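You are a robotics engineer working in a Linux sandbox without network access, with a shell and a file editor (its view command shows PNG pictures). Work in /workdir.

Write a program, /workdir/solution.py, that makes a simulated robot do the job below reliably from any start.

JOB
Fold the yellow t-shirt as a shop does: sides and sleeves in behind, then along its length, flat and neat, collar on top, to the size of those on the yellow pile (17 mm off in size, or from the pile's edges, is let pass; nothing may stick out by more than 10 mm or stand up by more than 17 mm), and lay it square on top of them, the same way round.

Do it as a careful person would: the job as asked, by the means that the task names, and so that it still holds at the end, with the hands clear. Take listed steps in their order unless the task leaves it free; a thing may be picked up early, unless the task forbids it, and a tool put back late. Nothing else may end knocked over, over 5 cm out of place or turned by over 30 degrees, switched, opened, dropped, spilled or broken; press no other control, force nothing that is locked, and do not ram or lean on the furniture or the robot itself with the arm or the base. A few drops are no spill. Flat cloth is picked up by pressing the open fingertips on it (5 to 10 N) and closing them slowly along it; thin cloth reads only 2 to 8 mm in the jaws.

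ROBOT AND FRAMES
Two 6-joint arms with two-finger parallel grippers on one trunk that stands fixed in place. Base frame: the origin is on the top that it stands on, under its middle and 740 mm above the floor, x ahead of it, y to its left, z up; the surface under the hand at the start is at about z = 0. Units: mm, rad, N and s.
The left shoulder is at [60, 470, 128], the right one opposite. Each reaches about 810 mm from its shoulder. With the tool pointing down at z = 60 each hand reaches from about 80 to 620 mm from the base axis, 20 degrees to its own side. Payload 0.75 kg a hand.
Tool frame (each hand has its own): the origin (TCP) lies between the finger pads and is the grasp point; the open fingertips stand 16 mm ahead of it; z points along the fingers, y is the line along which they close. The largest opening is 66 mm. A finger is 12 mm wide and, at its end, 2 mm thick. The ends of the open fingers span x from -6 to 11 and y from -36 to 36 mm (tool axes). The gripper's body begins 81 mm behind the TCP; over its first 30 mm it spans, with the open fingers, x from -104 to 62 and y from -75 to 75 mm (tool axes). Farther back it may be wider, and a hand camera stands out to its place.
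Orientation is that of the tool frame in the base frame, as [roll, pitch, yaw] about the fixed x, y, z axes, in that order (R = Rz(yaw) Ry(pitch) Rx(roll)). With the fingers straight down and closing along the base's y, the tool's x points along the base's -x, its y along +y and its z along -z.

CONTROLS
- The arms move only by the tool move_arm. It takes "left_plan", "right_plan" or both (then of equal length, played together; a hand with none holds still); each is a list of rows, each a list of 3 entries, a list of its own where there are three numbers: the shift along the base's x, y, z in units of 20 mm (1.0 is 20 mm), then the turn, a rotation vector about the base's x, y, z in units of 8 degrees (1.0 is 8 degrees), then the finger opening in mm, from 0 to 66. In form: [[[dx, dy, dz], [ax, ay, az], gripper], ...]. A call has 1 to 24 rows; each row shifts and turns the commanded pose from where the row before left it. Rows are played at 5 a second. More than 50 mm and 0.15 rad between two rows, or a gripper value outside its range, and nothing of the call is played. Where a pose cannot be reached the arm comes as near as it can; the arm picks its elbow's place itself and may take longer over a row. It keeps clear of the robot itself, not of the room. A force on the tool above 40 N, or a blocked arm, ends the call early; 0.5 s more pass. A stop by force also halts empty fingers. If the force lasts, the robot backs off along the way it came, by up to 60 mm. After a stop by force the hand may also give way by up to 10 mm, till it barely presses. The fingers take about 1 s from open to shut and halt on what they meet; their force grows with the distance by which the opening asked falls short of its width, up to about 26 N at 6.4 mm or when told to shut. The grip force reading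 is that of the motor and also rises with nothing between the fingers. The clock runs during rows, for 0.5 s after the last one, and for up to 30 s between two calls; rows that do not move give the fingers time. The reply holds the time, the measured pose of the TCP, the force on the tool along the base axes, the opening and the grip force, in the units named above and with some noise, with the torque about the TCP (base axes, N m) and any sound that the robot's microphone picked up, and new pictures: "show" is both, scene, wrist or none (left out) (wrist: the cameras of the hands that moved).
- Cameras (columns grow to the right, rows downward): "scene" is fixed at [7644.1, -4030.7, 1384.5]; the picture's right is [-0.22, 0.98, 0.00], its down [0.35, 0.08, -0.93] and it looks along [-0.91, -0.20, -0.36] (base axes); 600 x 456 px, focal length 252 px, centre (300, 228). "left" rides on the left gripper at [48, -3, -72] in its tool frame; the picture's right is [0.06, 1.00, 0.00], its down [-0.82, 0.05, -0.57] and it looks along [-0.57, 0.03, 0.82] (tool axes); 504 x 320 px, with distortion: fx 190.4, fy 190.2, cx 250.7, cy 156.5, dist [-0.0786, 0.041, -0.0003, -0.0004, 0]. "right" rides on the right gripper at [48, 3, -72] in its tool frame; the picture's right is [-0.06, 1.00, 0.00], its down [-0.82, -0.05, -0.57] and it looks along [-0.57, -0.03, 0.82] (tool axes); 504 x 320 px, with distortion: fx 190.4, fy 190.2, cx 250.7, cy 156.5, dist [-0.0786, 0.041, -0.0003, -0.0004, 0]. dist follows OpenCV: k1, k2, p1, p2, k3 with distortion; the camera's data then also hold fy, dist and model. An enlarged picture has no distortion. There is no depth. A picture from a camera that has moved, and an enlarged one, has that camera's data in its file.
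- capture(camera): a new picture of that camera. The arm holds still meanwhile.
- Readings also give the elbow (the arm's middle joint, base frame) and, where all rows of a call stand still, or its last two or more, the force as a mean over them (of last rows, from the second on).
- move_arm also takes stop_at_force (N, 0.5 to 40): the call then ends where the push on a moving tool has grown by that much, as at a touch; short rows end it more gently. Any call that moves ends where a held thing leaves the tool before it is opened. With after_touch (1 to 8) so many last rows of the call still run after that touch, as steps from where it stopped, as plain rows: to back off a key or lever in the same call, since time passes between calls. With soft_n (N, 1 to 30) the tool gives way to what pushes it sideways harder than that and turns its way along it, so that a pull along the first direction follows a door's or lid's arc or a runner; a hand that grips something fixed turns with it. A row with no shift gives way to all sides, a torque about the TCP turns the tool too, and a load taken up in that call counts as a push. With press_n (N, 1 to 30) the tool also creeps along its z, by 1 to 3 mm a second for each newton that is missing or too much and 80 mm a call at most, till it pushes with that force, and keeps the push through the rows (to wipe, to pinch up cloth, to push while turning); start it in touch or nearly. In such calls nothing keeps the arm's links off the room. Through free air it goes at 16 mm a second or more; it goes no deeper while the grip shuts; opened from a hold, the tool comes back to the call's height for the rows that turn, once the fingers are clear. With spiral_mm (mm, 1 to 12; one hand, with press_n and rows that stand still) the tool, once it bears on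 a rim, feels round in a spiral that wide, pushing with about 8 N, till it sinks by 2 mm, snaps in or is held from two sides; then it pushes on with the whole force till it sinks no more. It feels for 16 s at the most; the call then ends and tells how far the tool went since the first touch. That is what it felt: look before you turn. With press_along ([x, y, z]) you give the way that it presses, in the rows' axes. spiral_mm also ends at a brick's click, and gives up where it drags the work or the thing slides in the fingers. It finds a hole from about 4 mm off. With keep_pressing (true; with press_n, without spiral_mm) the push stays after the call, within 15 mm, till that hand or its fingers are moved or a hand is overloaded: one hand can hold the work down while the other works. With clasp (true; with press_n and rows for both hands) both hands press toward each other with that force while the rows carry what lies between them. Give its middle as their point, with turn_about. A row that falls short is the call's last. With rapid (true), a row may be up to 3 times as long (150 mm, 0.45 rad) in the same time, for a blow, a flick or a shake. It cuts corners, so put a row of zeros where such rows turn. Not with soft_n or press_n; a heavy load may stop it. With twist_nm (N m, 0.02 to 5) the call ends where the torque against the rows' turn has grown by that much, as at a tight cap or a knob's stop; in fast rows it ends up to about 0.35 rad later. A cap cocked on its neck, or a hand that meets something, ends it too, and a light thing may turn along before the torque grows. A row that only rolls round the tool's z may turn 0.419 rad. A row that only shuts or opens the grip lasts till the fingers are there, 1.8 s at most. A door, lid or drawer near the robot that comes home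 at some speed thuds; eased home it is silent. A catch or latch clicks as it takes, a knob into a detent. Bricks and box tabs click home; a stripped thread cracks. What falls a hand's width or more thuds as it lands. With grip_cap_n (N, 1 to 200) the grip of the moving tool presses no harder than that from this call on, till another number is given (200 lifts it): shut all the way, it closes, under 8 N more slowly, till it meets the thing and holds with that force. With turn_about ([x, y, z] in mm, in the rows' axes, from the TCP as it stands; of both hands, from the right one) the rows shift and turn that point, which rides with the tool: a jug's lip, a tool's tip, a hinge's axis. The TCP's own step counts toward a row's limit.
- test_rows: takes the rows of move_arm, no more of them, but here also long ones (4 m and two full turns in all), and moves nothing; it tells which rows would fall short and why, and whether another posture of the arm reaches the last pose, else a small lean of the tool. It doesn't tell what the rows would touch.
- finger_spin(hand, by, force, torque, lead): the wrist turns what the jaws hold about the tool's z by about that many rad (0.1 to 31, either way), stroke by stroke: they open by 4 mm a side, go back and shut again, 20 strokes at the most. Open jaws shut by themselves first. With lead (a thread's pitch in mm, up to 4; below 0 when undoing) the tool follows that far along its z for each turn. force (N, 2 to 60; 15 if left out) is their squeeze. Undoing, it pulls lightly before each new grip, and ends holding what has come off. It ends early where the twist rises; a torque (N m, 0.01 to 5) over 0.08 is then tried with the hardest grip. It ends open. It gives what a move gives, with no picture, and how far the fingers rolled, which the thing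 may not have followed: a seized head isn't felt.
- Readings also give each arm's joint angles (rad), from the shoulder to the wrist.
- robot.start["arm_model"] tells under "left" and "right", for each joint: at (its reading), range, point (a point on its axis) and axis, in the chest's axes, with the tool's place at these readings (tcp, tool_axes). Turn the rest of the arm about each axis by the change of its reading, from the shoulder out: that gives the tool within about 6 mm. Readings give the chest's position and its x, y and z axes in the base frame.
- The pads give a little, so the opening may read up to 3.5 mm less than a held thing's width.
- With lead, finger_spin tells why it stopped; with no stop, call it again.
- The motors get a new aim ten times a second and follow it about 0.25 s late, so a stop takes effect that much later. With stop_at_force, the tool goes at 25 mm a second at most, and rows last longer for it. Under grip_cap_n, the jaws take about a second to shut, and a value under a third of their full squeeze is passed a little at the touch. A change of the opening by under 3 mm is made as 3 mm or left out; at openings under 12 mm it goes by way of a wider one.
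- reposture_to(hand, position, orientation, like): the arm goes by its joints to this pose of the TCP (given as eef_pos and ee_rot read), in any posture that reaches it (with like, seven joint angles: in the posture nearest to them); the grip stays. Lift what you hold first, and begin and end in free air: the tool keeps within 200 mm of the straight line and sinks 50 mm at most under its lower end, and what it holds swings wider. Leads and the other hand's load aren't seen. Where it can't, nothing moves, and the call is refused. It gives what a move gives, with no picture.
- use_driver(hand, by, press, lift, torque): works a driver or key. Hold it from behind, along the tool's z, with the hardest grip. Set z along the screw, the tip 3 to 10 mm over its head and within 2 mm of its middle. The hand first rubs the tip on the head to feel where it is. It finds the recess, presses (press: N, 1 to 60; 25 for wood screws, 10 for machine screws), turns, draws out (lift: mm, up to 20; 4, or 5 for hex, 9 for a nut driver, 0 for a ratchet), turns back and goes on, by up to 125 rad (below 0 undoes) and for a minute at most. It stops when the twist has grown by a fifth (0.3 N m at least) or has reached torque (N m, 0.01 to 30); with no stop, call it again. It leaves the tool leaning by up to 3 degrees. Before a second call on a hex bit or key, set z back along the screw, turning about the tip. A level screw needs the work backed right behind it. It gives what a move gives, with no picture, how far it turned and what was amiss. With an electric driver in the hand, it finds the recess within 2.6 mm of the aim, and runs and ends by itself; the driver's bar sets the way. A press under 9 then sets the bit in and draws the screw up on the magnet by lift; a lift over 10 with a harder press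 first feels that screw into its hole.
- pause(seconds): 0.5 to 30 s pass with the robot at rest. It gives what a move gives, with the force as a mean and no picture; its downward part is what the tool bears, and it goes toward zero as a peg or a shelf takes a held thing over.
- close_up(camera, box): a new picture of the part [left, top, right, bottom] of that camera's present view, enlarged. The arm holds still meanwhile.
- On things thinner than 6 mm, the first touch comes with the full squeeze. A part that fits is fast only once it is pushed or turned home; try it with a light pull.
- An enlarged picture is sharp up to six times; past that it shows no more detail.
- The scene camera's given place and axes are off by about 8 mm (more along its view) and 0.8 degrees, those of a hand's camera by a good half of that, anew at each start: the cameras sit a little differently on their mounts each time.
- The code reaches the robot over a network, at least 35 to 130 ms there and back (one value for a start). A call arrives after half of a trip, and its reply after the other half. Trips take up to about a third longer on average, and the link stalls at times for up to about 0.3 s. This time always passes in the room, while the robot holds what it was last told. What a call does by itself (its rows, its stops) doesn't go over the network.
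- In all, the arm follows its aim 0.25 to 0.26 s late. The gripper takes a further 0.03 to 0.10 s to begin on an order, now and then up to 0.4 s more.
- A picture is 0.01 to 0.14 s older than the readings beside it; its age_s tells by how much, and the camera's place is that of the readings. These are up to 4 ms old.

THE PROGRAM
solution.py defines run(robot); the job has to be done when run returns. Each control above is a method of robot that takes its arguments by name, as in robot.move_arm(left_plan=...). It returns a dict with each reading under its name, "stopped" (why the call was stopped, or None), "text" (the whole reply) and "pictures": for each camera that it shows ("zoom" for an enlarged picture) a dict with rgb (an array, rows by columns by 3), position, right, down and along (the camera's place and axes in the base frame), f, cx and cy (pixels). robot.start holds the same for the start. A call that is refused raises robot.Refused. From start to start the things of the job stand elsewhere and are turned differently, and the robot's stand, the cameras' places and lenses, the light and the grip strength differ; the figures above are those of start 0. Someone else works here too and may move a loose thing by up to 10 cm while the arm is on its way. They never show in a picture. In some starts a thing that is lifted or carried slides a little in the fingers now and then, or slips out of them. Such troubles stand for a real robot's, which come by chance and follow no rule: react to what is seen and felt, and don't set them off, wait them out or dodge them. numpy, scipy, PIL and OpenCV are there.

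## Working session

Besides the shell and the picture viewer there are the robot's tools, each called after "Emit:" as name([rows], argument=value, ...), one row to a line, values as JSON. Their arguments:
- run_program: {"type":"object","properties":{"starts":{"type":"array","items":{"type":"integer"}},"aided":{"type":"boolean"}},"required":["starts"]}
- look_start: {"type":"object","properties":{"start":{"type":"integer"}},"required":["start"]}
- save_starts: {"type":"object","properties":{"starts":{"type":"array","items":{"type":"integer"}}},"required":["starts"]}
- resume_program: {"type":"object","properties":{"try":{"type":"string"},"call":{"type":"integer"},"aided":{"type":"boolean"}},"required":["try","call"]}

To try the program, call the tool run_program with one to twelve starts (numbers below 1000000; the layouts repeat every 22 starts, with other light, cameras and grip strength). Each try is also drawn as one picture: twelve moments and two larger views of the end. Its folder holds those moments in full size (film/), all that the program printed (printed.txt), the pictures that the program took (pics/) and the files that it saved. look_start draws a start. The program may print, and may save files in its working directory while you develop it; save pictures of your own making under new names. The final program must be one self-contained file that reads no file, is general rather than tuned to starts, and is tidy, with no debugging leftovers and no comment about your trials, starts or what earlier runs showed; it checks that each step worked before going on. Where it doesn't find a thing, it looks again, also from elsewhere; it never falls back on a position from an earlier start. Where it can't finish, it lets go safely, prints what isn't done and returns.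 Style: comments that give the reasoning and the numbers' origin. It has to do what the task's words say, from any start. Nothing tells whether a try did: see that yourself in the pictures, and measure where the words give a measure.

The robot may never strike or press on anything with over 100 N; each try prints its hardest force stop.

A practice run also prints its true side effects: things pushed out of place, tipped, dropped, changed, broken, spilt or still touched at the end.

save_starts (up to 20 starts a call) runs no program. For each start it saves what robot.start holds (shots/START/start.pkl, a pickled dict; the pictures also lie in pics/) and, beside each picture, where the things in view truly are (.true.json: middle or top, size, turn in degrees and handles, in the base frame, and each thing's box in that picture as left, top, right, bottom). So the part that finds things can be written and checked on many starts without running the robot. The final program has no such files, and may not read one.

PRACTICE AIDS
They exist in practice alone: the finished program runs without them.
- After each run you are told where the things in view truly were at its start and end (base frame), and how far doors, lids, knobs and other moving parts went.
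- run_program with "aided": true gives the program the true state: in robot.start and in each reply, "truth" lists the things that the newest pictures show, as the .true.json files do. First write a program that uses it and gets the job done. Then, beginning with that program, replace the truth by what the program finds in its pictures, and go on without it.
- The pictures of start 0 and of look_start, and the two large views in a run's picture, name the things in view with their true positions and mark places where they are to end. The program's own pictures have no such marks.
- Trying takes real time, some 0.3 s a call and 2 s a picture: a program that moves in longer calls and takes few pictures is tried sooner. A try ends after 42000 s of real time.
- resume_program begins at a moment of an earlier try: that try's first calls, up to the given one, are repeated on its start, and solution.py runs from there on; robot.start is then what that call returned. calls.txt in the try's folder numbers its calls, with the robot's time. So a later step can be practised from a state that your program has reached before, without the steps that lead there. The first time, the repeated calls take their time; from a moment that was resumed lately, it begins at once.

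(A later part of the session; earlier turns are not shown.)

```bash
cd /workdir/dev; cat p1_core.py
```

```text
import itertools
import math
import re

import cv2
import numpy as np
from scipy import ndimage, optimize
from scipy.spatial.transform import Rotation

# ---------------------------------------------------------------------------
# Kinematics.  Lengths and joint ranges are those of robot.start["arm_model"]:
# an upper arm of 300 mm with a 60 mm crank, a forearm of 300 mm and 200 mm
# from the spherical wrist to the TCP.
# ---------------------------------------------------------------------------
HANDS = ("left", "right")
SHOULDER = {"left": np.array([60., 470., 128.]), "right": np.array([60., -470., 128.])}
UPPER, CRANK, FORE, HAND = 300., 60., 300., 200.
# The joint ranges less a margin; the elbow is also kept from stretching out
# and the wrist from its straight, singular place.
Q_MIN = np.array([-2.98, -1.75, 0.50, -2.9, 0.22, -2.95])
Q_MAX = np.array([2.98, 1.16, 3.00, 2.9, 2.12, 2.95])
WRIST_REACH = 590.   # from the shoulder, with the elbow still bent by 25 degrees
STIFFNESS = np.array([450e3] * 3 + [100e3] * 3)     # N mm for each rad
TIP = 16.        # the fingertips stand this far ahead of the TCP
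OPEN = 66.
# The outline of the gripper's body where it begins, in the tool's axes.
SHELL = np.array([(x, y, -81.) for x in (-104, -20, 62) for y in (-75, 0, 75)])
# The robot's pole as balls (x, y, z, radius), as the hand cameras show it: a foot, and a tube that leans back by 20 degrees.
POLE = np.array([(0, 0, 20, 56), (0, 0, 70, 50)] + [(26 - 0.364 * z, 0, z, 23) for z in range(120, 860, 20)])
FOOT = 130.      # test_rows shows that the robot keeps each hand this far from the middle of its arm's foot
DRAWN_IN = np.array([-0.55, 1.45, 0., 2.0, 0.])    # all joints but the waist: hand near, high and pointing down
UP = np.array([0., 0., 1.])
rad = math.radians


class Trouble(Exception):
    """A step could not be done; the message tells which."""


def rot_y(a):
    c, s = math.cos(a), math.sin(a)
    return np.array([[c, 0, s], [0, 1, 0], [-s, 0, c]])


def rot_z(a):
    c, s = math.cos(a), math.sin(a)
    return np.array([[c, -s, 0], [s, c, 0], [0, 0, 1]])


def rot(vector):
    return cv2.Rodrigues(np.asarray(vector, float))[0]


def rot_vector(matrix):
    return Rotation.from_matrix(matrix).as_rotvec()


def unit(v):
    v = np.asarray(v, float)
    return v / (np.linalg.norm(v) + 1e-12)


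def wrap(a):
    return (a + math.pi) % (2 * math.pi) - math.pi


def heading(v):
    return math.atan2(v[1], v[0])


def towards(a):
    return np.array([math.cos(a), math.sin(a)])


def at(xy, z):
    return np.array([xy[0], xy[1], z], float)


def bearing(hand, p):
    """The direction from a hand's shoulder to a point."""
    return heading(np.asarray(p)[:2] - SHOULDER[hand][:2])


def tool(yaw, lean=(0., 0.)):
    """Fingers down and closing across `yaw`; then their tips are swung the way of `lean`, by its length."""
    return rot([lean[1], -lean[0], 0.]) @ rot_z(yaw) @ np.diag([-1., 1., -1.])


def make_spot(xy, z, yaw, lean=(0., 0.)):
    """A spot is a place for the fingertips together with the tool's yaw and lean."""
    return np.array([xy[0], xy[1], z, yaw, lean[0], lean[1]], float)


def shifted(spot, xy=(0., 0.), z=0.):
    return spot + [xy[0], xy[1], z, 0, 0, 0]


def forward(hand, q):
    """TCP, tool axes, elbow and wrist at the six joint angles q."""
    r = rot_z(q[0]) @ rot_y(q[1])
    elbow = SHOULDER[hand] + r @ [CRANK, 0, UPPER]
    r = r @ rot_y(q[2])
    wrist = elbow + FORE * r[:, 2]
    r = r @ rot_z(q[3]) @ rot_y(q[4]) @ rot_z(q[5])
    return wrist + HAND * r[:, 2], r, elbow, wrist


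def inverse(hand, p, r):
    """The elbow-up joint angles for a pose; out of reach, the elbow comes out straight."""
    w = np.asarray(p, float) - HAND * r[:, 2] - SHOULDER[hand]
    upper, crank = math.hypot(UPPER, CRANK), math.atan2(CRANK, UPPER)
    c = min(1., max(-1., (w @ w - upper ** 2 - FORE ** 2) / (2 * upper * FORE)))
    bend = math.acos(c)
    q0 = heading(w)
    q1 = math.atan2(math.hypot(w[0], w[1]), w[2]) - math.atan2(FORE * math.sin(bend), upper + FORE * c) - crank
    m = (rot_z(q0) @ rot_y(q1 + bend + crank)).T @ r
    return np.array([q0, q1, bend + crank, math.atan2(m[1, 2], m[0, 2]),
                     math.acos(min(1., max(-1., m[2, 2]))), math.atan2(m[2, 1], -m[2, 0])])


def reachable(hand, p, r):
    q = inverse(hand, p, r)
    return bool(np.all(q > Q_MIN) and np.all(q < Q_MAX))


def posture(hand, spot):
    """Joint angles for a spot.  Where the reach asks for it, the fingers lean farther from the shoulder."""
    tip, lean, away = spot[:3], spot[4:], towards(bearing(hand, spot))
    for _ in range(25):
        r = tool(spot[3], lean)
        q = inverse(hand, tip - TIP * r[:, 2], r)
        stretch = np.linalg.norm(tip - (HAND + TIP) * r[:, 2] - SHOULDER[hand])
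        lack = max((stretch - WRIST_REACH) / (HAND + TIP), q[4] - Q_MAX[4] + 0.01)
        if lack < 0.002 or lean @ away > rad(100):
            break
        lean = lean + 1.2 * lack * away
    return q


def angle_between(r0, r1):
    return math.acos(max(-1., min(1., (np.trace(r1 @ r0.T) - 1) / 2)))


def lag(q):
    """How far each joint trails its command, and how far it sags under it.

    Measured on slow moves: the friction band is some tenths of a degree, and at the shoulder
    both it and the sag grow with the arm's overhang.
    """
    upper, fore = math.sin(q[1] + math.atan2(CRANK, UPPER)), math.sin(q[1] + q[2])
    load = upper + 0.6 * fore + 0.13 * math.sin(q[1] + q[2] + q[4])
    return (np.radians([0.2, 0.45 + 0.5 * abs(load), 0.52, 0.2, 0.27, 0.2]),
            np.radians([0, 1.1 * load - 0.64, 0.33, 0, 0, 0]))


def fingertips(hand, q):
    p, r = forward(hand, q)[:2]
    return p + TIP * r[:, 2]


def give(hand, q):
    """How the fingertips yield to a push, as a matrix in mm for each newton, from the joints' measured stiffness."""
    tip = fingertips(hand, q)
    levers = np.array([fingertips(hand, q + step) - tip for step in np.eye(6) / 1000]) * 1000
    return levers.T / STIFFNESS @ levers


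def body(hand, q):
    """The arm as balls (x, y, z, radius): links of about 40 mm, and the gripper's wide body."""
    p, r, elbow, wrist = forward(hand, q)
    balls = [(*(elbow + (wrist - elbow) * t), 42) for t in (0, .25, .5, .75, 1)]
    return np.array(balls + [(*(p + r @ c), size) for c, size in (
        ((0, 0, -150), 55), ((0, 40, -100), 45), ((0, -40, -100), 45), ((-70, 0, -105), 42),
        ((45, 0, -85), 28), ((0, 0, -50), 38), ((0, 0, -5), 25))])


def pole_gap(hand, q, side=0):
    """Room between an arm and the pole, or its own foot; given a side (the sign of x), it may pass only there."""
    balls = body(hand, q)
    apart = balls[:, None, :3] - POLE[:, :3]
    apart[..., 0] *= apart[..., 0] * side >= 0
    return min((np.linalg.norm(apart, axis=2) - balls[:, 3:] - POLE[:, 3]).min(),
               (np.linalg.norm(balls[:, :3] - at(SHOULDER[hand], 0), axis=1) - balls[:, 3]).min() - FOOT)


def arm_gap(joints):
    """Room between the two arms."""
    a, b = (body(hand, joints[hand]) for hand in HANDS)
    return (np.linalg.norm(a[:, None, :3] - b[:, :3], axis=2) - a[:, 3:] - b[:, 3]).min()


def other(hand):
    return HANDS[hand == "left"]


# ---------------------------------------------------------------------------
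# The two arms.  Poses given to and got from this class are true ones: the
# joint offsets found by calibrate() are taken into account both ways.
# ---------------------------------------------------------------------------
class Arms:
    def __init__(self, robot):
        self.robot = robot
        self.reading = robot.start
        self.offset = {h: np.zeros(6) for h in HANDS}     # true minus read joint angles
        self.mount = {h: np.zeros(6) for h in HANDS}      # the camera's turn and shift on its mount
        self.aim = {h: self.read_pose(h) for h in HANDS}  # the commanded pose, as it is read
        self.goal = {h: self.read_joints(h) for h in HANDS}   # where the joints are meant to be, as read
        self.way = {h: np.zeros(6) for h in HANDS}        # the side of its friction band that each joint is on
        self.grip = {h: OPEN for h in HANDS}
        self.skyline = lambda points: np.zeros(len(points))   # heights to keep above, once the table is known
        self.side = 0                                     # the side of the pole on which the work lies
        self.floor = {h: 1. for h in HANDS}               # the height at which each hand has felt the table
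        self.spot = {}                                    # the last spot that each hand was sent to
        self.gain = {h: np.ones(3, np.float32) for h in HANDS}    # takes out each camera's colour cast

    def read_pose(self, hand):
        return (np.array(self.reading[hand + "_eef_pos"], float),
                Rotation.from_euler("xyz", self.reading[hand + "_ee_rot"]).as_matrix())

    def read_joints(self, hand):
        """Joint angles from the tool's pose, which is read finer than they are."""
        q = inverse(hand, *self.read_pose(hand))
        if q[2] < Q_MIN[2] - 0.1:     # near the stretch the pose tells little about the elbow
            q = np.delete(self.reading[hand + "_joint angles"], 2)
            q = q * ([-1, 1, 1, -1, 1, -1] if hand == "left" else 1)
        return q

    def joints(self, hand):
        return self.goal[hand] + self.offset[hand]

    def tip(self, hand):
        """Where the fingertips are measured to be."""
        return fingertips(hand, self.read_joints(hand) + self.offset[hand]) - self.floor[hand] * UP

    def width(self, hand):
        return self.reading[hand + "_width"]

    def call(self, control, **arguments):
        reply = getattr(self.robot, control)(**arguments)
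        if "left_eef_pos" in reply:
            self.reading = reply
        TRACE(self, control, arguments, reply)  # DEV
        return reply

    def rows(self, hand, path, openings):
        """The rows for true joint angles, each led by the friction that the joints will meet."""
        here, rows = self.read_joints(hand), []
        for q, opening in zip(path, openings):
            q = self.goal[hand] = q - self.offset[hand]
            moving = np.abs(q - here) > rad(0.12)
            self.way[hand] = np.where(moving, np.sign(q - here), self.way[hand])
            here = np.where(moving, q, here)
            band, sag = lag(q)
            (p0, r0), (p, r) = self.aim[hand], forward(hand, q + self.way[hand] * band - sag)[:2]
            if opening > 0 and opening != self.grip[hand] and np.linalg.norm(p - p0) < 1.2:
                # A row that only moves the fingers would wait for them, for seconds if they are hindered.
                p = p0 + [0, 0, 1.2 if p0[2] < p[2] else -1.2]
            rows.append([((p - p0) / 20).round(5).tolist(), (rot_vector(r @ r0.T) / rad(8)).round(5).tolist(),
                         float(opening)])
            self.aim[hand], self.grip[hand] = (p, r), float(opening)
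        return rows

    def play(self, paths, grips=None, learn=0., again=2, **options):
        """Runs lists of true joint angles, one a row.  Returns False if the arms were stopped short.

        What is left of the error afterwards is put down, by the share `learn`, to the command being
        elsewhere than thought; so `learn` must be 0 where the hand is meant to press on something.
        """
        count = max(len(p) for p in paths.values())
        grips = {h: np.broadcast_to((grips or {}).get(h, self.grip[h]), count) for h in paths}
        rows, parts = {}, np.ones(count)
        for hand, path in paths.items():
            q = np.array([self.joints(hand), *path])
            rows[hand] = self.rows(hand, path, grips[hand])
            # A row is cut up if it is too long, or if it raises a stretched arm so fast that this reads as a push.
            parts = np.max([parts, -np.diff(q[:, 1]) / np.where(q[:-1, 2] < 1, 0.12, 0.5),
                            [max(np.linalg.norm(r[0]) / 7.2, np.linalg.norm(r[1]) / 3.1) for r in rows[hand]]], axis=0)
        rows = {h: [[[x / n for x in shift], [x / n for x in turn], opening]
                    for (shift, turn, opening), n in zip(plan, map(math.ceil, parts)) for _ in range(n)]
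                for h, plan in rows.items()}
        for first in range(0, int(np.ceil(parts).sum()), 24):
            plans = {h: plan[first:first + 24] for h, plan in rows.items()}
            rapid = any(np.linalg.norm(row[0]) > 2.48 or np.linalg.norm(row[1]) > 1.06   # a plain row's limits
                        for plan in plans.values() for row in plan)
            reply = self.call("move_arm", **{h + "_plan": plans[h] for h in plans}, **options,
                              **({"rapid": True} if rapid else {}))
            if reply["stopped"] or any("out of reach" in key for key in reply):
                for hand in paths:
                    self.aim[hand], self.goal[hand] = self.read_pose(hand), self.read_joints(hand)
                why = reply["stopped"] or ""
                # High in the air it is the joints' friction that has read as a push; and one layer may
                # slip from the jaws while the others stay.  Neither is a reason to give up.
                harmless = ("force" in why and all(self.intrusion(h, self.joints(h), 100) == 0 for h in paths)
                            or "left the tool" in why and holding(self, paths))
                row = re.search(r"row (\d+)", why)
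                if not (harmless and again and row):
                    return False
                done = min(np.searchsorted(np.cumsum(np.ceil(parts)), first + int(row[1])), count - 1)
                return self.play({h: p[done:] for h, p in paths.items()}, {h: g[done:] for h, g in grips.items()},
                                 learn, again - 1, **options)
        for hand in paths:
            (p, r), (p1, r1) = forward(hand, self.goal[hand])[:2], self.read_pose(hand)
            self.aim[hand] = (self.aim[hand][0] + learn * np.clip(p1 - p, -15, 15),
                              rot(learn * rot_vector(r1 @ r.T)) @ self.aim[hand][1])
        return True

    def clear(self, goals, starts=None):
        """Whether a swing to these joint angles keeps off the pole, the other arm and what lies on the table."""
        starts = starts or {h: self.joints(h) for h in HANDS}
        ends = {**starts, **goals}
        # The way may be as tight as its ends are, but no tighter.
        floor = {h: min(forward(h, starts[h])[0][2], forward(h, ends[h])[0][2], 190) - 12 for h in goals}
        pole = {h: min(pole_gap(h, starts[h]), pole_gap(h, ends[h]), 30) - 4 for h in goals}
        apart = max(min(arm_gap(starts), arm_gap(ends), 70) - 4, 10)
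        for t in np.linspace(0, 1, 16)[1:]:
            joints = {h: starts[h] + t * (ends[h] - starts[h]) for h in HANDS}
            if arm_gap(joints) < apart or any(pole_gap(h, joints[h]) < pole[h] or self.intrusion(h, joints[h]) > 25
                                              or forward(h, joints[h])[0][2] < floor[h] for h in goals):
< truncated lines 319-354 >
...t(h, drawn[h]) + drawn[h]) / 3 + dice.normal(0, 0.3, 6), Q_MIN, Q_MAX)
                    for h in free}

        routes = itertools.chain(
            [[goals]], [[{h: goals[h]}, goals] for h in goals], [[{h: drawn[h]}, goals] for h in free],
            [[drawn, goals], [drawn, turned, goals]], ([detour(here), goals] for _ in range(150)))
        for route in routes:
            stands = list(itertools.accumulate(route, lambda a, b: {**a, **b}, initial=here))
            if all(self.clear(leg, stand) for leg, stand in zip(route, stands)):
                for leg in route[:-1]:
                    self.swing(leg)
                return self.swing(goals, **options)
        NOTE("NO CLEAR ROUTE", here, goals)  # DEV
        raise Trouble("the arms have no clear way")

    def view(self, hand, box=None):
        if box is None:
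            return View(self, hand, self.call("capture", camera=hand)["pictures"][hand])
        return View(self, hand, self.call("close_up", camera=hand, box=[int(b) for b in box])["pictures"]["zoom"])


class Move:
    """Straight ways for the fingertips of one or both hands, strung together and then played at once."""

    def __init__(self, arms, hands):
        self.arms = arms
        self.paths, self.grips = {h: [] for h in hands}, {h: [] for h in hands}

    def to(self, spots=None, step=36., grip=None, rows=1):
        """Adds rows of at most `step` mm, over which the opening changes evenly to `grip`."""
        starts, ends = {h: self.arms.spot[h] for h in self.paths}, {}
        for hand, start in starts.items():
            end = ends[hand] = np.array((spots or {}).get(hand, start))
            end[3] = start[3] + wrap(end[3] - start[3])
            turn = angle_between(*(forward(hand, posture(hand, s))[1] for s in (start, end)))
            rows = max(rows, math.ceil(np.linalg.norm(end[:3] - start[:3]) / step), math.ceil(turn / step * 300))
        for hand, start in starts.items():
            opening = (self.grips[hand] or [self.arms.grip[hand]])[-1]
            self.paths[hand] += [posture(hand, shifted(s, z=self.arms.floor[hand]))
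                                 for s in np.linspace(start, ends[hand], rows + 1)[1:]]
            wanted = grip[hand] if isinstance(grip, dict) else opening if grip is None else grip
            self.grips[hand] += list(np.linspace(opening, wanted, rows + 1)[1:])
            self.arms.spot[hand] = ends[hand]
        return self

    def play(self, **options):
        arms = self.arms
        CHECK(arms, self.paths)  # DEV
        if arms.play(self.paths, self.grips, **options):
            return True
        for hand in self.paths:
            # Stopped on the way: go on from where the hand is.
            r = forward(hand, arms.joints(hand))[1]
            lean = unit(r[:2, 2]) * math.acos(max(-1., min(1., -r[2, 2])))
            tip = arms.tip(hand)
            arms.spot[hand] = make_spot(tip, tip[2], heading((tool(0, lean).T @ r)[:2, 0] * [1, -1]), lean)
        return False


class View:
    """A hand camera's picture, with the joint angles that it was taken at."""

    def __init__(self, arms, hand, picture):
        self.hand, self.rgb = hand, np.asarray(picture["rgb"])
        self.offset, self.mount = arms.offset[hand], arms.mount[hand]    # shared: calibrate() fills them in
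        self.joints = arms.read_joints(hand)
        self.fellow = arms.joints(other(hand))
        self.gain, self.unhidden, self.layers = arms.gain[hand], None, None
        self.k = np.array([[picture["f"], 0, picture["cx"] - .5],
                           [0, picture.get("fy", picture["f"]), picture["cy"] - .5], [0, 0, 1]])
        self.dist = np.array(picture.get("dist", np.zeros(5)), float)
        p, r = arms.read_pose(hand)
        axes = Rotation.from_matrix(np.array([picture[a] for a in ("right", "down", "along")]).T).as_matrix()
        self.seat = r.T @ (np.array(picture["position"]) - p), r.T @ axes

    def camera(self, errors=None):
        """The camera's true place and axes."""
        offset, mount = (self.offset, self.mount) if errors is None else (errors[:6], errors[6:])
        p, r = forward(self.hand, self.joints + offset)[:2]
        return p + r @ (self.seat[0] + 1000 * mount[3:]), r @ rot(mount[:3]) @ self.seat[1]

    def rays(self, pixels):
        """Unit rays in the camera's axes."""
        n = cv2.undistortPointsIter(np.asarray(pixels, float).reshape(-1, 1, 2), self.k, self.dist,
                                    None, None, (3, 20, 1e-6))[:, 0]
        n = np.c_[n, np.ones(len(n))]
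        return n / np.linalg.norm(n, axis=1, keepdims=True)

    def project(self, points):
        """Pixels of points in the base frame; those behind the camera land outside the picture."""
        c, r = self.camera()
        v = (np.asarray(points, np.float32) - c.astype(np.float32)) @ r.astype(np.float32)
        n = v[..., :2] / np.maximum(v[..., 2:], 1e-3)
        r2 = np.minimum((n * n).sum(-1, keepdims=True), 9)
        n = n * (1 + self.dist[0] * r2 + self.dist[1] * r2 * r2)
        return np.clip(n * np.diag(self.k)[:2] + self.k[:2, 2], -99, 999).astype(np.float32)

    def free(self):
        """The pixels that the hand's own open fingers don't hide."""
        columns, rows = np.meshgrid(np.arange(0, self.rgb.shape[1], 4) + 1.5, np.arange(0, self.rgb.shape[0], 4) + 1.5)
        d = self.rays(np.c_[columns.ravel(), rows.ravel()]) @ (rot(self.mount[:3]) @ self.seat[1]).T
        eye = self.seat[0] + 1000 * self.mount[3:]
        # Each finger is a wedge: where a ray crosses the planes |y| = const of the finger,
        # it must pass ahead of the tip or beside the finger's flank, which widens backwards.
        hidden = np.zeros(len(d), bool)
        for y in (28, 33, 38, 46, 56, 68):
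            t = (np.sign(d[:, 1]) * y - eye[1]) / np.where(np.abs(d[:, 1]) < 1e-6, 1e-6, d[:, 1])
            x, z = eye[0] + t * d[:, 0], eye[2] + t * d[:, 2]
            back = TIP - z
            hidden |= (back > max(-8, 2.2 * (y - 42))) & (x < 14 + 0.16 * back)
        hidden = cv2.resize(hidden.reshape(rows.shape).astype(np.uint8), None, fx=4, fy=4, interpolation=cv2.INTER_NEAREST)
        return hidden[:self.rgb.shape[0], :self.rgb.shape[1]] == 0

    def blot(self, mask, points):
        """Clears the part of a mask that a convex body covers."""
        c, r = self.camera()
        v = (points - c) @ r
        ahead = v[:, 2] > 0.35 * np.linalg.norm(v, axis=1)
        if ahead.sum() > 2:
            v = v[ahead, :2] / v[ahead, 2:]
            r2 = (v * v).sum(1, keepdims=True)
            pixels = v * (1 + self.dist[0] * r2 + self.dist[1] * r2 * r2) * np.diag(self.k)[:2] + self.k[:2, 2]
            cv2.fillConvexPoly(mask, cv2.convexHull(pixels.round().astype(np.int32)), 0)

    def usable(self, bodies=()):
        """A weight for each pixel: 0 where the robot or one of the convex bodies is in the way, 1 well clear."""
        if self.unhidden is None:
            self.unhidden = self.free().astype(np.uint8)
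            ball = np.array([unit(d) for d in itertools.product((-1, 0, 1), repeat=3)])
            for *centre, radius in [*body(other(self.hand), self.fellow), *POLE]:
                self.blot(self.unhidden, centre + ball * (radius + 12))
        mask = self.unhidden.copy()
        for points in bodies:
            self.blot(mask, points)
        mask = cv2.copyMakeBorder(mask, 1, 1, 1, 1, cv2.BORDER_CONSTANT)
        return np.minimum(cv2.distanceTransform(mask, cv2.DIST_L2, 3)[1:-1, 1:-1] / 12, 1)


# ---------------------------------------------------------------------------
# Calibration.  The readings come from the motors, and each joint truly stands
# up to a few degrees from its reading.  These offsets and the cameras' seats
# are found by a bundle adjustment over pictures of the room.
# ---------------------------------------------------------------------------
def find_tracks(views):
    """Lists of (view, unit ray) for room features that several views show."""
    sift = cv2.SIFT_create(nfeatures=1500, contrastThreshold=0.01)
    rays, codes = [], []
    for view in views:
        grey = cv2.resize(cv2.cvtColor(view.rgb, cv2.COLOR_RGB2GRAY), None, fx=2, fy=2, interpolation=cv2.INTER_CUBIC)
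        points, code = sift.detectAndCompute(grey, cv2.resize(view.free().astype(np.uint8), None, fx=2, fy=2))
        if len(points) < 2:
            points, code = [cv2.KeyPoint(0, 0, 1)] * 2, np.ones((2, 128), np.float32)
        # Back to the small picture's pixels; SIFT's own doubling adds a quarter of a large one.
        rays.append(view.rays(np.array([p.pt for p in points]) / 2 - 0.375))
        codes.append(np.sqrt(code / (code.sum(1, keepdims=True) + 1e-6)))
    cameras = [view.camera() for view in views]
    parent = {}

    def root(key):
        while parent.setdefault(key, key) != key:
            key = parent[key]
        return key

    for i, (ci, ri) in enumerate(cameras):
        for j, (cj, rj) in enumerate(cameras[:i]):
            # The uncalibrated poses are good to some 8 degrees, which already rules out most pairings.
            gap = np.abs((rays[i] @ ri.T) @ np.cross(unit(ci - cj), rays[j] @ rj.T).T)
            cost = np.where(gap < 0.15, 2 - 2 * codes[i] @ codes[j].T, 2)
            best = cost.argmin(1)
            two = np.partition(cost, 1, axis=1)
            a = np.flatnonzero((two[:, 0] < 0.6 * two[:, 1]) & (two[:, 0] < 0.3))
            if len(a) < 12:
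                continue
            b = best[a]
            _, good = cv2.findEssentialMat(rays[i][a, :2] / rays[i][a, 2:], rays[j][b, :2] / rays[j][b, 2:],
                                           np.eye(3), cv2.RANSAC, 0.99, 0.004)
            if good is not None and good.sum() >= 10:
                for x, y in zip(a[good[:, 0] > 0], b[good[:, 0] > 0]):
                    parent[root((i, x))] = root((j, y))
    groups = {}
    for key in list(parent):
        groups.setdefault(root(key), []).append(key)
    return [[(i, rays[i][x]) for i, x in group] for group in groups.values()
            if len({i for i, _ in group}) == len(group) >= 3]


def calibrate(arms, views):
    """Sets the arms' offsets.  Returns how many sightings agree with them, for each hand."""
    tracks = find_tracks(views)
    if len(tracks) < 30:
        return dict.fromkeys(HANDS, 0)
    seen_by = np.array([i for t in tracks for i, _ in t])
    seen = np.array([ray for t in tracks for _, ray in t])
    point = np.repeat(np.arange(len(tracks)), [len(t) for t in tracks])
    side = np.array([HANDS.index(v.hand) for v in views])[seen_by]
    # A point is a direction from its first view and an inverse distance, so far walls do no harm.
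    first = [views[t[0][0]].camera() for t in tracks]
    anchor = np.array([c for c, _ in first])
    ahead = np.array([r @ t[0][1] for (_, r), t in zip(first, tracks)])
    across = np.cross(ahead, [.3, .2, .9])
    across /= np.linalg.norm(across, axis=1, keepdims=True)
    third = np.cross(ahead, across)

    def place(errors):
        cameras = [v.camera(errors[HANDS.index(v.hand)]) for v in views]
        return np.array([c for c, _ in cameras])[seen_by], np.array([r for _, r in cameras])[seen_by]

    def misses(cameras, points):
        d = (ahead + points[:, :1] * across + points[:, 1:2] * third)[point]
        d = np.einsum("nji,nj->ni", cameras[1], d + points[point, 2:] * (anchor[point] - cameras[0]) / 1000)
        return (d / np.linalg.norm(d, axis=1, keepdims=True) - seen) * views[0].k[0, 0]

    # Expected sizes (rad, m): joints near the hand are off the most; the mount by 0.5 degrees and 4 mm.
    spread = np.r_[np.radians([1.2, .4, .4, 2.5, 2.5, 2.5]), [rad(.4)] * 3, [.004] * 3]
    prior = np.tile((0.5 / spread) ** 2, 2)
    errors, points = np.zeros((2, 12)), np.tile([0, 0, .7], (len(tracks), 1))
    for sweep in range(26):
        cameras = place(errors)
        miss = misses(cameras, points)
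        size = np.linalg.norm(miss, axis=1)
        weight = 1 / (1 + (size / max(.4, 20 * .75 ** sweep)) ** 2)
        by_arm = np.zeros((len(miss), 3, 24))
        for k, e in enumerate(np.eye(12) * 1e-6):
            by_arm[np.arange(len(miss)), :, 12 * side + k] = (misses(place(errors + e), points) - miss) / 1e-6
        by_point = np.stack([(misses(cameras, points + e) - miss) / 1e-6 for e in np.eye(3) * 1e-6], 2)
        weighed = (by_point * weight[:, None, None]).transpose(0, 2, 1)
        starts = np.flatnonzero(np.diff(point, prepend=-1))
        own = np.linalg.inv(np.add.reduceat(weighed @ by_point, starts) + .3 * np.eye(3))
        mixed = np.add.reduceat(weighed @ by_arm, starts)
        pull = np.add.reduceat(weighed @ miss[:, :, None], starts)
        flat = by_arm.reshape(-1, 24)
        flat_weighed = flat * np.repeat(weight, 3)[:, None]
        normal = flat_weighed.T @ flat - mixed.reshape(-1, 24).T @ (own @ mixed).reshape(-1, 24) + np.diag(prior)
        slope = flat_weighed.T @ miss.ravel() - mixed.reshape(-1, 24).T @ (own @ pull).ravel() + prior * errors.ravel()
        change = -np.linalg.solve(normal, slope) * (sweep > 1)
        errors += change.reshape(2, 12)
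        points -= (own @ (pull + mixed @ change[:, None]))[:, :, 0]
        points[:, 2] = np.clip(points[:, 2], .02, 15)
    for k, hand in enumerate(HANDS):
        arms.offset[hand][:], arms.mount[hand][:] = errors[k, :6], errors[k, 6:]
    NOTE("cal", np.degrees(errors[:, :9]).round(2), (errors[:, 9:] * 1000).round(1), "sd", np.degrees(.3 * np.sqrt(np.diag(np.linalg.inv(normal)))).reshape(2, 12)[:, :6].round(2), "n", len(size), np.median(size))  # DEV
    return {hand: int(((size < 1) & (side == k)).sum()) for k, hand in enumerate(HANDS)}


# The survey, for the left hand (the right one's is its mirror image): TCP, heading and lean of the
# fingers, and the turn about them, in degrees.  In the first five the hand is near the middle, so both
# cameras get to see the same things from the same place, which ties the two waists together.
SURVEY = [((330, 60, 330), 0, 50, 0), ((340, 10, 300), -25, 35, 20), ((360, 40, 260), 25, 35, -15),
          ((320, 60, 250), 0, 15, 0), ((400, 60, 360), 0, 70, 0), ((370, 200, 340), -10, 55, 35),
          ((360, 340, 330), -20, 62, -30), ((300, 380, 400), -50, 45, 0), ((230, 330, 260), -70, 48, -35),
          ((250, 320, 230), -45, 25, 45), ((340, 330, 230), -5, 45, 0), ((350, 190, 300), -30, 45, -25)]


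def survey(arms):
    """Takes both hands through the survey, half a round apart, and returns their pictures."""
    views = []
    for k in range(len(SURVEY)):
        goals = {}
        for hand, sign, shift in (("left", 1, 6), ("right", -1, 11)):
            p, yaw, lean, spin = SURVEY[(k + shift) % len(SURVEY)]
            goals[hand] = inverse(hand, np.multiply(p, [1, sign, 1]),
                                  tool(sign * rad(yaw), rad(lean) * towards(sign * rad(yaw))) @ rot_z(sign * rad(spin)))
        arms.swing(goals, rest=2)
        views += [arms.view(hand) for hand in HANDS]
    return views
```

```bash
cd /workdir/dev; cat p5_hands.py
```

```text
# ---------------------------------------------------------------------------
# Handling cloth: choosing how to hold the hand, pinching and letting go.
# ---------------------------------------------------------------------------
HOPELESS = 14.     # a strain from which on a spot is taken to be out of reach


def strain(arms, hand, spot, forced=1., beside=None):
    """How awkward a spot is for a hand.

    `forced` weighs each rad by which the reach turns the tool; `beside` is the other arm's posture.
    """
    q = posture(hand, spot)
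    p, r = forward(hand, q)[:2]
    crowding = 0. if beside is None else max(0., 30 - arm_gap({hand: q, other(hand): beside}))
    return (np.linalg.norm(p + TIP * r[:, 2] - spot[:3]) + 100 * np.maximum(np.maximum(Q_MIN - q, q - Q_MAX), 0).sum()
            + 0.6 * max(0., 18 - pole_gap(hand, q, arms.side)) + 0.5 * arms.intrusion(hand, q) + 0.4 * crowding
            + forced * angle_between(r, tool(spot[3], spot[4:])))


def wedging(hand, spot, way):
    """How hard a fingertip is driven into the table for each newton that pushes it along that way.

    From about 0.8 on, friction holds it fast like a stick that is pushed ahead.
    """
    push = np.linalg.solve(give(hand, posture(hand, spot)), at(way, 0))
    return -push[2] / np.linalg.norm(push[:2])


def easiest(options, trouble):
    """Of (cost, thing) pairs, the thing whose cost plus trouble is least, and that sum."""
    best, least = None, math.inf
    for cost, thing in sorted(options, key=lambda option: option[0]):
        if cost >= least:
            break
        cost += trouble(thing)
        if cost < least:
            best, least = thing, cost
    return best, least


def landing(arms, hand, xy, z, across, slack=rad(45), lean=(0., 0.), dip=0., beside=None, twist=0.):
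    """The easiest spot, and its strain, at which both fingertips meet the table, closing about along `across`.

    The tool leans only about its closing line, so that the tips stay level, but for `dip`, by which the
    finger that closes in the direction of `across` stands lower than the other.  The wrist is left room
    to turn the tool by `twist` afterwards.
    """
    options = []
    for turn, side, pitch in itertools.product(np.linspace(-slack, slack, 7), (-1, 1),
                                               np.radians([-30, -20, -10, 0, 10, 20, 28, 35, 41, 46])):
        yaw = across + turn + side * math.pi / 2
        spot = make_spot(xy, z, yaw, pitch * towards(yaw) + dip * towards(across + turn))
        options.append(((turn / rad(25)) ** 2 + np.sum((pitch * towards(yaw) - lean) ** 2) / rad(28) ** 2, spot))

    def trouble(spot):
        way = towards(spot[3] + math.pi / 2)
        stuck = 30 * max(0., wedging(hand, spot, way * np.sign(way @ towards(across))) - 0.6) if dip else 0
        q = posture(hand, spot)
        roll = max(q[5], q[5] - twist, key=abs)
        wound = 0.2 * (roll ** 2 + (q[3] + roll) ** 2) + 2 * max(0., abs(roll) - 1.8)
        return strain(arms, hand, spot, 50, beside) + stuck + wound

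    return easiest(options, trouble)


def aloft(arms, hand, xy, z, yaw, lean=(0., 0.), beside=None):
    """The easiest spot near the wished yaw and lean for a hand that already holds cloth, and its strain."""
    extras = [np.zeros(2)] + [rad(size) * towards(rad(way)) for size in (8, 18, 30, 45, 60) for way in range(0, 360, 30)]
    options = [((turn / rad(15)) ** 2 + extra @ extra / rad(30) ** 2, make_spot(xy, z, yaw + turn, lean + extra))
               for turn in np.radians([0, -15, 15, -35, 35]) for extra in extras]
    return easiest(options, lambda spot: strain(arms, hand, spot, 0, beside))


def inward_leans(points):
    """Two grippers are too bulky to stand upright less than 260 mm apart: the lean that each then needs."""
    line = (points["left"] - points["right"])[:2]
    lean = rad(26) * min(1.1, max(0., (260 - np.linalg.norm(line)) / 120)) * unit(line)
    return {"left": -lean, "right": lean}


def farther_first(points):
    """The hands, the one that has the longer reach first."""
    return sorted(HANDS, key=lambda h: -np.linalg.norm(points[h][:2] - SHOULDER[h][:2]))


def both_aloft(arms, points, z, yaws, leans=None):
    """Spots for two hands that hold cloth and keep clear of each other, and the greater of their strains."""
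    spots, worst, beside, leans = {}, 0., None, leans or inward_leans(points)
    for hand in farther_first(points):
        spots[hand], cost = aloft(arms, hand, points[hand], z, yaws[hand], leans[hand], beside)
        worst, beside = max(worst, cost), posture(hand, spots[hand])
    return spots, worst


class Grip:
    """A pinch at the cloth's edge.

    The inner finger presses on the cloth, a bite's length inside the edge, and stays there.  The outer one
    comes down on the bare table, a little lower, and sweeps the edge up against it, with all its layers.
    """

    def __init__(self, arms, hand, edge, inward, bite, z=0., lean=(0., 0.), slack=rad(45), beside=None, dip=rad(6)):
        self.bite, self.opening = bite, min(OPEN, (bite + 16) / math.cos(dip))
        self.spot, self.cost = landing(arms, hand, edge + bite * inward, z, heading(inward), slack, lean, dip, beside)
        self.edge, self.inward = edge, inward
        # A leaning finger meets the table with one corner of its end, so that is what has to be aimed.
        flank = forward(hand, posture(hand, self.spot))[1][:, 0]
        self.spot = shifted(self.spot, flank * np.clip(30 * flank[2], -8, 4))
        closing = towards(self.spot[3] + math.pi / 2)
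        self.drift = closing * np.sign(closing @ inward) * (self.opening / 2 - 1.5) * math.cos(dip)

    def start(self):
        """The spot at which the open fingers come down."""
        return shifted(self.spot, -self.drift)

    def correct(self, view, height):
        """Shifts the grip to where a close picture shows the edge, which lies at about that height."""
        steps = np.arange(-32., 42)
        along = np.array([-self.inward[1], self.inward[0]])
        xy = self.edge + steps[:, None, None] * self.inward + np.arange(-4, 5, 2)[:, None] * along
        pixels = view.project(np.dstack([xy, np.full(xy.shape[:2], height)]))
        seen = cv2.remap(view.usable(), pixels, None, cv2.INTER_LINEAR).min(1) > 0.1
        cloth = yellow(cv2.remap(view.rgb, pixels, None, cv2.INTER_LINEAR) * view.gain).mean(1) > 0.5
        # From outside inwards: three steps of bare table, then, after a blurred one or two, four of cloth.
        edges = [k for k in range(5, len(steps) - 4)
                 if seen[k - 5:k + 4].all() and cloth[k:k + 4].all() and not cloth[k - 5:k - 2].any()]
        NOTE("  edge", view.hand, steps[edges[0]] if edges else None, int(seen.sum()))  # DEV
        if edges:
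            self.spot = shifted(self.spot, (steps[edges[0]] - 0.5) * self.inward)


def stand_off(arms, spots):
    """Brings the open hands to 100 mm from their spots: back along the fingers, if there is room for that."""
    places = {}
    for hand, spot in spots.items():
        back = -100 * forward(hand, posture(hand, spot))[1][:, 2]
        places[hand] = easiest([(0, shifted(spot, back, max(back[2], 85))), (2, shifted(spot, z=100))],
                               lambda place: strain(arms, hand, place))[0]
    arms.travel({h: posture(h, s) for h, s in places.items()}, grips=dict.fromkeys(spots, OPEN), rest=1, learn=0.5)
    arms.spot.update(places)


def corner_drop(hand, q, opening=0.):
    """How far the fingertips' lowest corner lies under their middle: their ends span -6 to 11 mm along the tool's x."""
    x, y = forward(hand, q)[1][2, :2]
    return max(6 * x, -11 * x) + abs(y) * opening / 2


def pressing(hand, spot, force, opening=0., beyond=1.5):
    """The command that presses the lowest corner of the fingertips straight down at a spot.

    The joints are springs, so it lies below the spot and off to one side, and `beyond` that by some
    millimetres for what isn't known of the height.
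    """
    q = posture(hand, spot)
    yielding = give(hand, q)[2]
    way = -yielding * (force + beyond / yielding[2])
    return shifted(spot, way, way[2] + corner_drop(hand, q, opening))


def pinch(arms, spots, openings, drifts=None, height=35., force=8.):
    """Presses the fingertips on the cloth and shuts them slowly, while the hands drift sideways.

    A halt over the spot takes out what the joints' friction has left of error.
    """
    Move(arms, spots).to({h: shifted(s, z=height) for h, s in spots.items()}, 20, openings, 5).play(learn=1)
    PEEK(arms, spots, "hover")  # DEV
    near = {h: pressing(h, s, 0, arms.grip[h], -2) for h, s in spots.items()}
    pressed = {h: pressing(h, s, force, arms.grip[h]) for h, s in spots.items()}
    shut = {h: pressing(h, shifted(s, (drifts or {}).get(h, (0, 0))), force) for h, s in spots.items()}
    rows = math.ceil(max(arms.grip[h] for h in spots) / 7)
    if not Move(arms, spots).to(near, step=14).to(pressed).to().to(shut, grip=0, rows=rows).play():
        # Cloth that buckles between the fingers can pass for a lost hold, which ends the call.
        Move(arms, spots).to(grip=0).play()
    NOTE("pinched", {h: (arms.tip(h).round(1).tolist(), arms.width(h), round(arms.floor[h], 1)) for h in spots})  # DEV
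    for hand, spot in spots.items():
        # Each pinch also tells where the table is.
        felt = arms.tip(hand)[2] - corner_drop(hand, arms.joints(hand)) - spot[2]
        arms.floor[hand] = float(np.clip(arms.floor[hand] + 0.6 * np.clip(felt, -6, 4), -8, 10))


def take(arms, grips, edge_height, height=35.):
    """Has each hand look at its edge from close by, and pinch it.  Returns the hands that hold cloth."""
    stand_off(arms, {h: g.start() for h, g in grips.items()})
    for hand, grip in grips.items():
        view = arms.view(hand)
        _KEEP.setdefault("spy", []).append([len(_LOG), view, grip.spot.copy(), grip.inward, grip.bite, edge_height])  # DEV
        grip.correct(view, edge_height)
    pinch(arms, {h: g.start() for h, g in grips.items()}, {h: g.opening for h, g in grips.items()},
          {h: g.drift for h, g in grips.items()}, height)
    for hand, grip in grips.items():
        NOTE("  slid", hand, arms.tip(hand)[:2] - grip.spot[:2])  # DEV
        grip.spot[:2] = arms.tip(hand)[:2]
    return [h for h in grips if holding(arms, [h])]


def holding(arms, hands):
    """Empty fingers read 0; even one layer of cloth keeps them 0.6 mm apart."""
    return all(arms.width(h) > 0.4 for h in hands)


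def let_go(arms, hands, opening=30., strokes=None):
    """Opens and rises.

    A stroke is a sideways shift, which lays the pinched bit over: first the finger on that side moves
    away while the other one stays, then the other one follows it, rising.
    """
    PEEK(arms, hands, "held")  # DEV
    opened, stroked = {}, {}
    for hand in hands:
        stroke = (strokes or {}).get(hand, np.zeros(2))
        closing = forward(hand, arms.joints(hand))[1][:, 1] * opening / 2
        opened[hand] = shifted(arms.spot[hand], closing * np.sign(closing[:2] @ stroke), abs(closing[2]))
        stroked[hand] = shifted(opened[hand], stroke, 0.4 * np.linalg.norm(stroke))
    move = Move(arms, hands).to(opened, grip=opening, rows=3).to().to(stroked, step=14)
    if not move.to({h: shifted(s, z=100) for h, s in stroked.items()}).play():
        Move(arms, hands).to(grip=opening).to({h: shifted(arms.spot[h], z=100) for h in hands}).play()


def stand_back(arms, *hands):
    arms.travel({h: np.r_[arms.joints(h)[0], DRAWN_IN] for h in hands})
```

```bash
cd /workdir/dev; cat p7_fold.py p8_stack.py
```

```text
# ---------------------------------------------------------------------------
# Folding a shirt that lies spread and face down.
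# ---------------------------------------------------------------------------
BITE = 19.      # of the cloth's edge, that the fingers take to turn a side in


def middle_line(shape, yoke):
    """The yoke's frame, turned half way towards the middle of the tail so that both flaps get wide enough."""
    tail = (STATIONS > 280) & (STATIONS < 390)
    one, two = reaches(shape, yoke)[:, tail]
    return Frame(yoke.origin, yoke.angle + 0.6 * np.median((one - two) / 2 / STATIONS[tail]))


def strip_line(shape, frame, stations=STATIONS[2:-3]):
    """The frame that runs midway between the two sides of the narrow shirt."""
    one, two = reaches(shape, frame, stations)
    slope, offset = np.polyfit(stations, (one - two) / 2, 1)
    return Frame(frame.world((0, offset)), frame.angle + slope)


class Turn:
    """One hand's turning in of a side, by its outermost cloth between two values of u."""

    def __init__(self, arms, hand, shape, frame, sign, zone):
        self.arms, self.hand, self.frame, self.sign, self.half = arms, hand, frame, sign, zone[3]
        self.outward = sign * frame.axes[1]
        points = shape.plan.xy[shape.depth > 9]
        points = points[shape.inside(points + BITE * self.outward) > 0]
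        u, v = frame.local(points).T
        point = points[np.argmax(np.where((u > zone[0]) & (u < zone[1]), sign * v + zone[2] * u, -np.inf))]
        self.grip = Grip(arms, hand, point + BITE * self.outward, -self.outward, BITE)

    def way(self):
        """The pinched point goes to its mirror image in the fold line, less what the fold's bend takes up."""
        spot = self.grip.spot
        u, out = self.frame.local(spot) * (1, self.sign)
        goal = min(2 * self.half - out + 4, self.half - 14)
        height = 0.38 * (out - goal) + 12
        self.note = (self.hand, self.sign, round(u), round(out), round(goal))  # DEV
        return [aloft(self.arms, self.hand, self.frame.world((u, self.sign * (out + share * (goal - out)))), z, spot[3],
                      (1 - share) * spot[4:] + share * rad(12) * self.outward)[0]
                for share, z in ((0.2, 0.8 * height), (0.65, height), (1, 13))]

    def postures(self):
        return [posture(self.hand, spot) for spot in [self.grip.start()] + self.way()]


def turn_in(arms, shape, frame, needs):
    """Turns in the first of the needed (side, zone), and another with the other hand if the two keep apart.

    Returns those that were held to the end.
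    """
    turns = {h: Turn(arms, h, shape, frame, *needs[0]) for h in HANDS}
    first = min(HANDS, key=lambda h: turns[h].grip.cost + 0.002 * np.linalg.norm(turns[h].grip.spot[:3] - SHOULDER[h]))
    if turns[first].grip.cost > HOPELESS:
        raise Trouble("a side of the shirt is out of reach")
    turns, jobs, second = {first: turns[first]}, {first: needs[0]}, other(first)
    for sign, zone in needs[1:]:
        if sign != needs[0][0] and zone != needs[0][1] and all(n[0] != sign for n in needs[:needs.index((sign, zone))]):
            turn = Turn(arms, second, shape, frame, sign, zone)
            if turn.grip.cost < 6 and all(arm_gap({first: a, second: b}) > 55
                                          for a, b in zip(turns[first].postures(), turn.postures())):
                turns[second], jobs[second] = turn, (sign, zone)
                break
    else:
        stand_back(arms, second)
    held = take(arms, {h: t.grip for h, t in turns.items()}, 7)
    if held:
        ways, move = {h: turns[h].way() for h in held}, Move(arms, held)
        NOTE("  turn", [turns[h].note for h in held])  # DEV
        for k in range(3):
            move.to({h: way[k] for h, way in ways.items()}, step=30)
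        move.play()
    done = [jobs[h] for h in held if holding(arms, [h])]
    let_go(arms, turns, 28, {h: -t.outward * 14 * (h in held) for h, t in turns.items()})
    return done


def smooth_in(arms, frame, sign, u, reach, half):
    """Rolls a flap farther in by stroking it: the fold moves by two thirds of the stroke."""
    outward = sign * frame.axes[1]
    point = frame.world((u, sign * (reach - 18)))
    options = {h: landing(arms, h, point, 4, frame.angle, lean=-rad(10) * outward) for h in HANDS}
    hand = min(HANDS, key=lambda h: options[h][1])
    spot, stroke = options[hand][0], -outward * min(1.4 * (reach - half), 44)
    NOTE("  smooth", hand, sign, u, round(reach), round(np.linalg.norm(stroke)))  # DEV
    stand_back(arms, other(hand))
    stand_off(arms, {hand: spot})
    Move(arms, [hand]).to({hand: shifted(spot, z=35)}, 24).play(learn=1)
    pressed = pressing(hand, shifted(spot, z=-3), 0, beyond=0)
    move = Move(arms, [hand]).to({hand: pressed}, 14).to({hand: shifted(pressed, stroke)}, 11).to()
    move.to({hand: shifted(spot, stroke, 100)}).play()


def fold_sides(table, shirt, yoke):
    """Turns both sides and sleeves in over the back.  Returns the narrow shirt and its frame."""
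    arms, frame = table.arms, middle_line(shirt, yoke)
    zones, tidy, waist = VARIANT_ZONES()  # DEV
    needs = [(sign, zone) for zone in zones for sign in (-1, 1)]
    for _ in range(12):
        STAGE("side")  # DEV
        done = turn_in(arms, shirt, frame, needs)
        needs = [need for need in needs if need not in done]
        if not needs: FAKE(table, frame, "strip")  # DEV
        shirt = table.find_shirt(np.vstack([frame.area((-10, 440), (-125, 125))]
                                           + [frame.area((40, 180), (-225, 225))[::3]] * bool(needs)), 7)
        room = reaches(shirt, frame)
        NOTE("room", frame.origin, round(math.degrees(frame.angle), 1), *room[:, ::3].round().astype(int))  # DEV
        needs = needs or [(sign, zone) for sign, side in zip((1, -1), room) for zone in tidy
                          if side[(STATIONS > zone[0]) & (STATIONS < zone[1])].max() > 124]
        if not needs:
            break
    else:
        raise Trouble("the sides would not stay turned in")
    for _ in range(4):
        wanted = 90 - waist * np.clip(1.5 - np.abs(STATIONS - 240) / 80, 0, 1)
        spare = reaches(shirt, frame) - wanted
        side = spare.max(1).argmax()
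        if spare.max() < 8:
            break
        STAGE("smooth")  # DEV
        u = np.clip(STATIONS[spare[side] > spare.max() - 3].mean(), 55, 395)
        near = np.abs(STATIONS - u) < 25
        smooth_in(arms, frame, 1 - 2 * side, u, (wanted + spare[side])[near].mean(), wanted[near].mean() - 2)
        shirt = table.find_shirt(frame.area((-10, 440), (-110, 110)), 7)
        NOTE("room", *reaches(shirt, frame)[:, ::3].round().astype(int))  # DEV
    return shirt, strip_line(shirt, frame)


def take_shoulders(arms, shape, frame):
    """Has the hands pinch the narrow shirt's shoulders.  Returns their grips, or None if one has missed.

    Only upright fingers pinch surely, and the grippers are too bulky to stand upright side by side,
    so the first one leans out of the way before the second one comes.
    """
    room = reaches(shape, frame, np.array([45.]))[:, 0]
    places = {h: sign * np.clip(room[int(sign < 0)] - 13, 62, 78) for h, sign in sides_of(frame).items()}
    edges = {h: frame.world((ends(shape, frame, v)[0], v)) for h, v in places.items()}
    grips, beside = {}, None
    for hand in farther_first(edges)[::-1]:
        grip = grips[hand] = Grip(arms, hand, edges[hand], frame.axes[0], 23, beside=beside)
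        NOTE("shoulder", hand, frame.local(grip.spot), grip.spot[3:], grip.cost)  # DEV
        if beside is None:
            stand_back(arms, other(hand))
        if not take(arms, {hand: grip}, 6):
            let_go(arms, grips, 30)
            return None
        if beside is None:
            spot = aloft(arms, hand, grip.spot, 14, grip.spot[3], rad(38) * unit(edges[other(hand)] - edges[hand]))[0]
            Move(arms, [hand]).to({hand: spot}).play()
            beside = posture(hand, spot)
    return grips


def fold_length(table, shirt, frame):
    """Folds the narrow shirt's top half over onto its tail, which turns the chest up.  Returns the packet and its frame."""
    arms = table.arms
    for _ in range(4):
        STAGE("length")  # DEV
        line = frame.local(shirt.outline)[:, 0].min() + PACKET[0] + 13    # the bend takes up the 13 mm
        grips = take_shoulders(arms, shirt, frame)
        if grips:
            break
        shirt = table.find_shirt(frame.area((-10, 440), (-110, 110)), 7)
    else:
        raise Trouble("the shoulders could not be pinched")
    held = {h: frame.local(g.spot) for h, g in grips.items()}

    def way(share, z):
        points = {h: frame.world((u + share * 2 * (line - u), v)) for h, (u, v) in held.items()}
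        spots, cost = both_aloft(arms, points, z, {h: g.spot[3] for h, g in grips.items()},
                                 {h: lean - share * rad(12) * grips[h].inward for h, lean in inward_leans(points).items()})
        NOTE("   way", z, round(cost, 1))  # DEV
        return spots

    move = Move(arms, HANDS)
    for share, z in ((0.02, 35), (0.28, 115), (0.55, 135), (0.9, 55)):
        move.to(way(share, z), step=40)
    move.play(learn=1)
    Move(arms, HANDS).to(way(1, 24), step=30).play()
    let_go(arms, HANDS, 33, {h: 20 * g.inward for h, g in grips.items()})
    FAKE(table, frame, "packet")  # DEV
    packet = table.find_shirt(frame.area((line - 10, 2 * line + 10), (-110, 110)), 14)
    return packet, strip_line(packet, frame, line + np.arange(25., 180, 10))


# ---------------------------------------------------------------------------
# Laying the folded shirt on the pile.
# ---------------------------------------------------------------------------
def side_grips(arms, packet, frame, u):
    """Grips for both hands across the packet's two sides, level with each other.

    The outer finger dips well below the inner one, so that it gets under all the layers.
    """
    room = reaches(packet, frame, np.array([u]))[:, 0]
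    return {h: Grip(arms, h, frame.world((u, sign * room[int(sign < 0)])), -sign * frame.axes[1], 24, slack=rad(20), dip=rad(15))
            for h, sign in sides_of(frame).items()}


def stack(table, packet, frame):
    """Takes the packet by its sides near the collar, lets it hang, and draws it onto the pile, fold first."""
    arms, pile = table.arms, table.pile
    fold, collar = np.percentile(frame.local(packet.points)[:, 0], [0.1, 99.9])
    NOTE("packet", frame.origin, frame.angle, fold, collar, collar - fold, reaches(packet, frame, np.arange(fold + 10, collar - 20, 20)).sum(0).round())  # DEV
    STAGE("stack")  # DEV
    grips = side_grips(arms, packet, frame, collar - 78)
    NOTE("carry", {h: (frame.local(g.spot), g.spot[3:], g.cost) for h, g in grips.items()})  # DEV
    take(arms, grips, 12, 50)
    held = {h: frame.local(g.spot) - ((fold + collar) / 2, 0) for h, g in grips.items()}
    hang = np.mean([u for u, _ in held.values()]) + (collar - fold) / 2 + 8
    lying = Frame(frame.world(((fold + collar) / 2, 0)), frame.angle)
    turn, high = wrap(pile.angle - frame.angle), pile.top + hang + 25

    def spots(place, ahead, z, pitch=1., inward=1.):
        """The hands' spots for the packet's lying at a place, shifted ahead and raised, and their strain."""
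        angle = wrap(place.angle - frame.angle)
        leans = {h: rot_z(angle)[:2, :2] @ (g.spot[4:] + rad(15) * (inward * g.inward + pitch * frame.axes[0]))
                 for h, g in grips.items()}
        return both_aloft(arms, {h: place.world(p + (ahead, 0)) for h, p in held.items()}, z,
                          {h: g.spot[3] + angle for h, g in grips.items()}, leans)

    def go(steps, size, **options):
        move = Move(arms, HANDS)
        for step in steps:
            NOTE("   way", np.array(step[1:]), round(spots(*step)[1], 1), {h: (s[3:], forward(h, posture(h, s))[1][:, 2]) for h, s in spots(*step)[0].items()})  # DEV
            move.to(spots(*step)[0], size)
        return move.play(**options)

    start, over = lying.world((-0.85 * hang, 0)), pile.world((-0.3 * hang, 0))
    go([(lying, -5, 45, .3, .3), (lying, -0.3 * hang, 0.78 * hang, .9, .9), (lying, -0.85 * hang, high),
        (Frame((start + over) / 2, frame.angle + turn / 2), 0, high), (pile, -0.3 * hang, high), (pile, -0.65 * hang, high), (pile, -hang, high)], 40, learn=0.7)
    KEEP("hang", [arms.view("right"), arms.view("left")]); t = TRUTH(arms); NOTE("hang", t and (t["own_corners"], t["neck"], t["centre"]), [arms.width(h) for h in HANDS])  # DEV
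    go([(pile, 8 - hang, pile.top + hang - 10), (pile, -0.6 * hang, pile.top + 0.66 * hang), (pile, -20, pile.top + 50)], 30, learn=1)
    go([(pile, 6, pile.top + 36), (pile, 4, pile.top + 23, .6), (pile, 3, pile.top + 11, .3)], 30)
    let_go(arms, HANDS, 36, {h: 14 * sign * pile.axes[1] for h, sign in sides_of(pile).items()})
    stand_back(arms, *HANDS)
```

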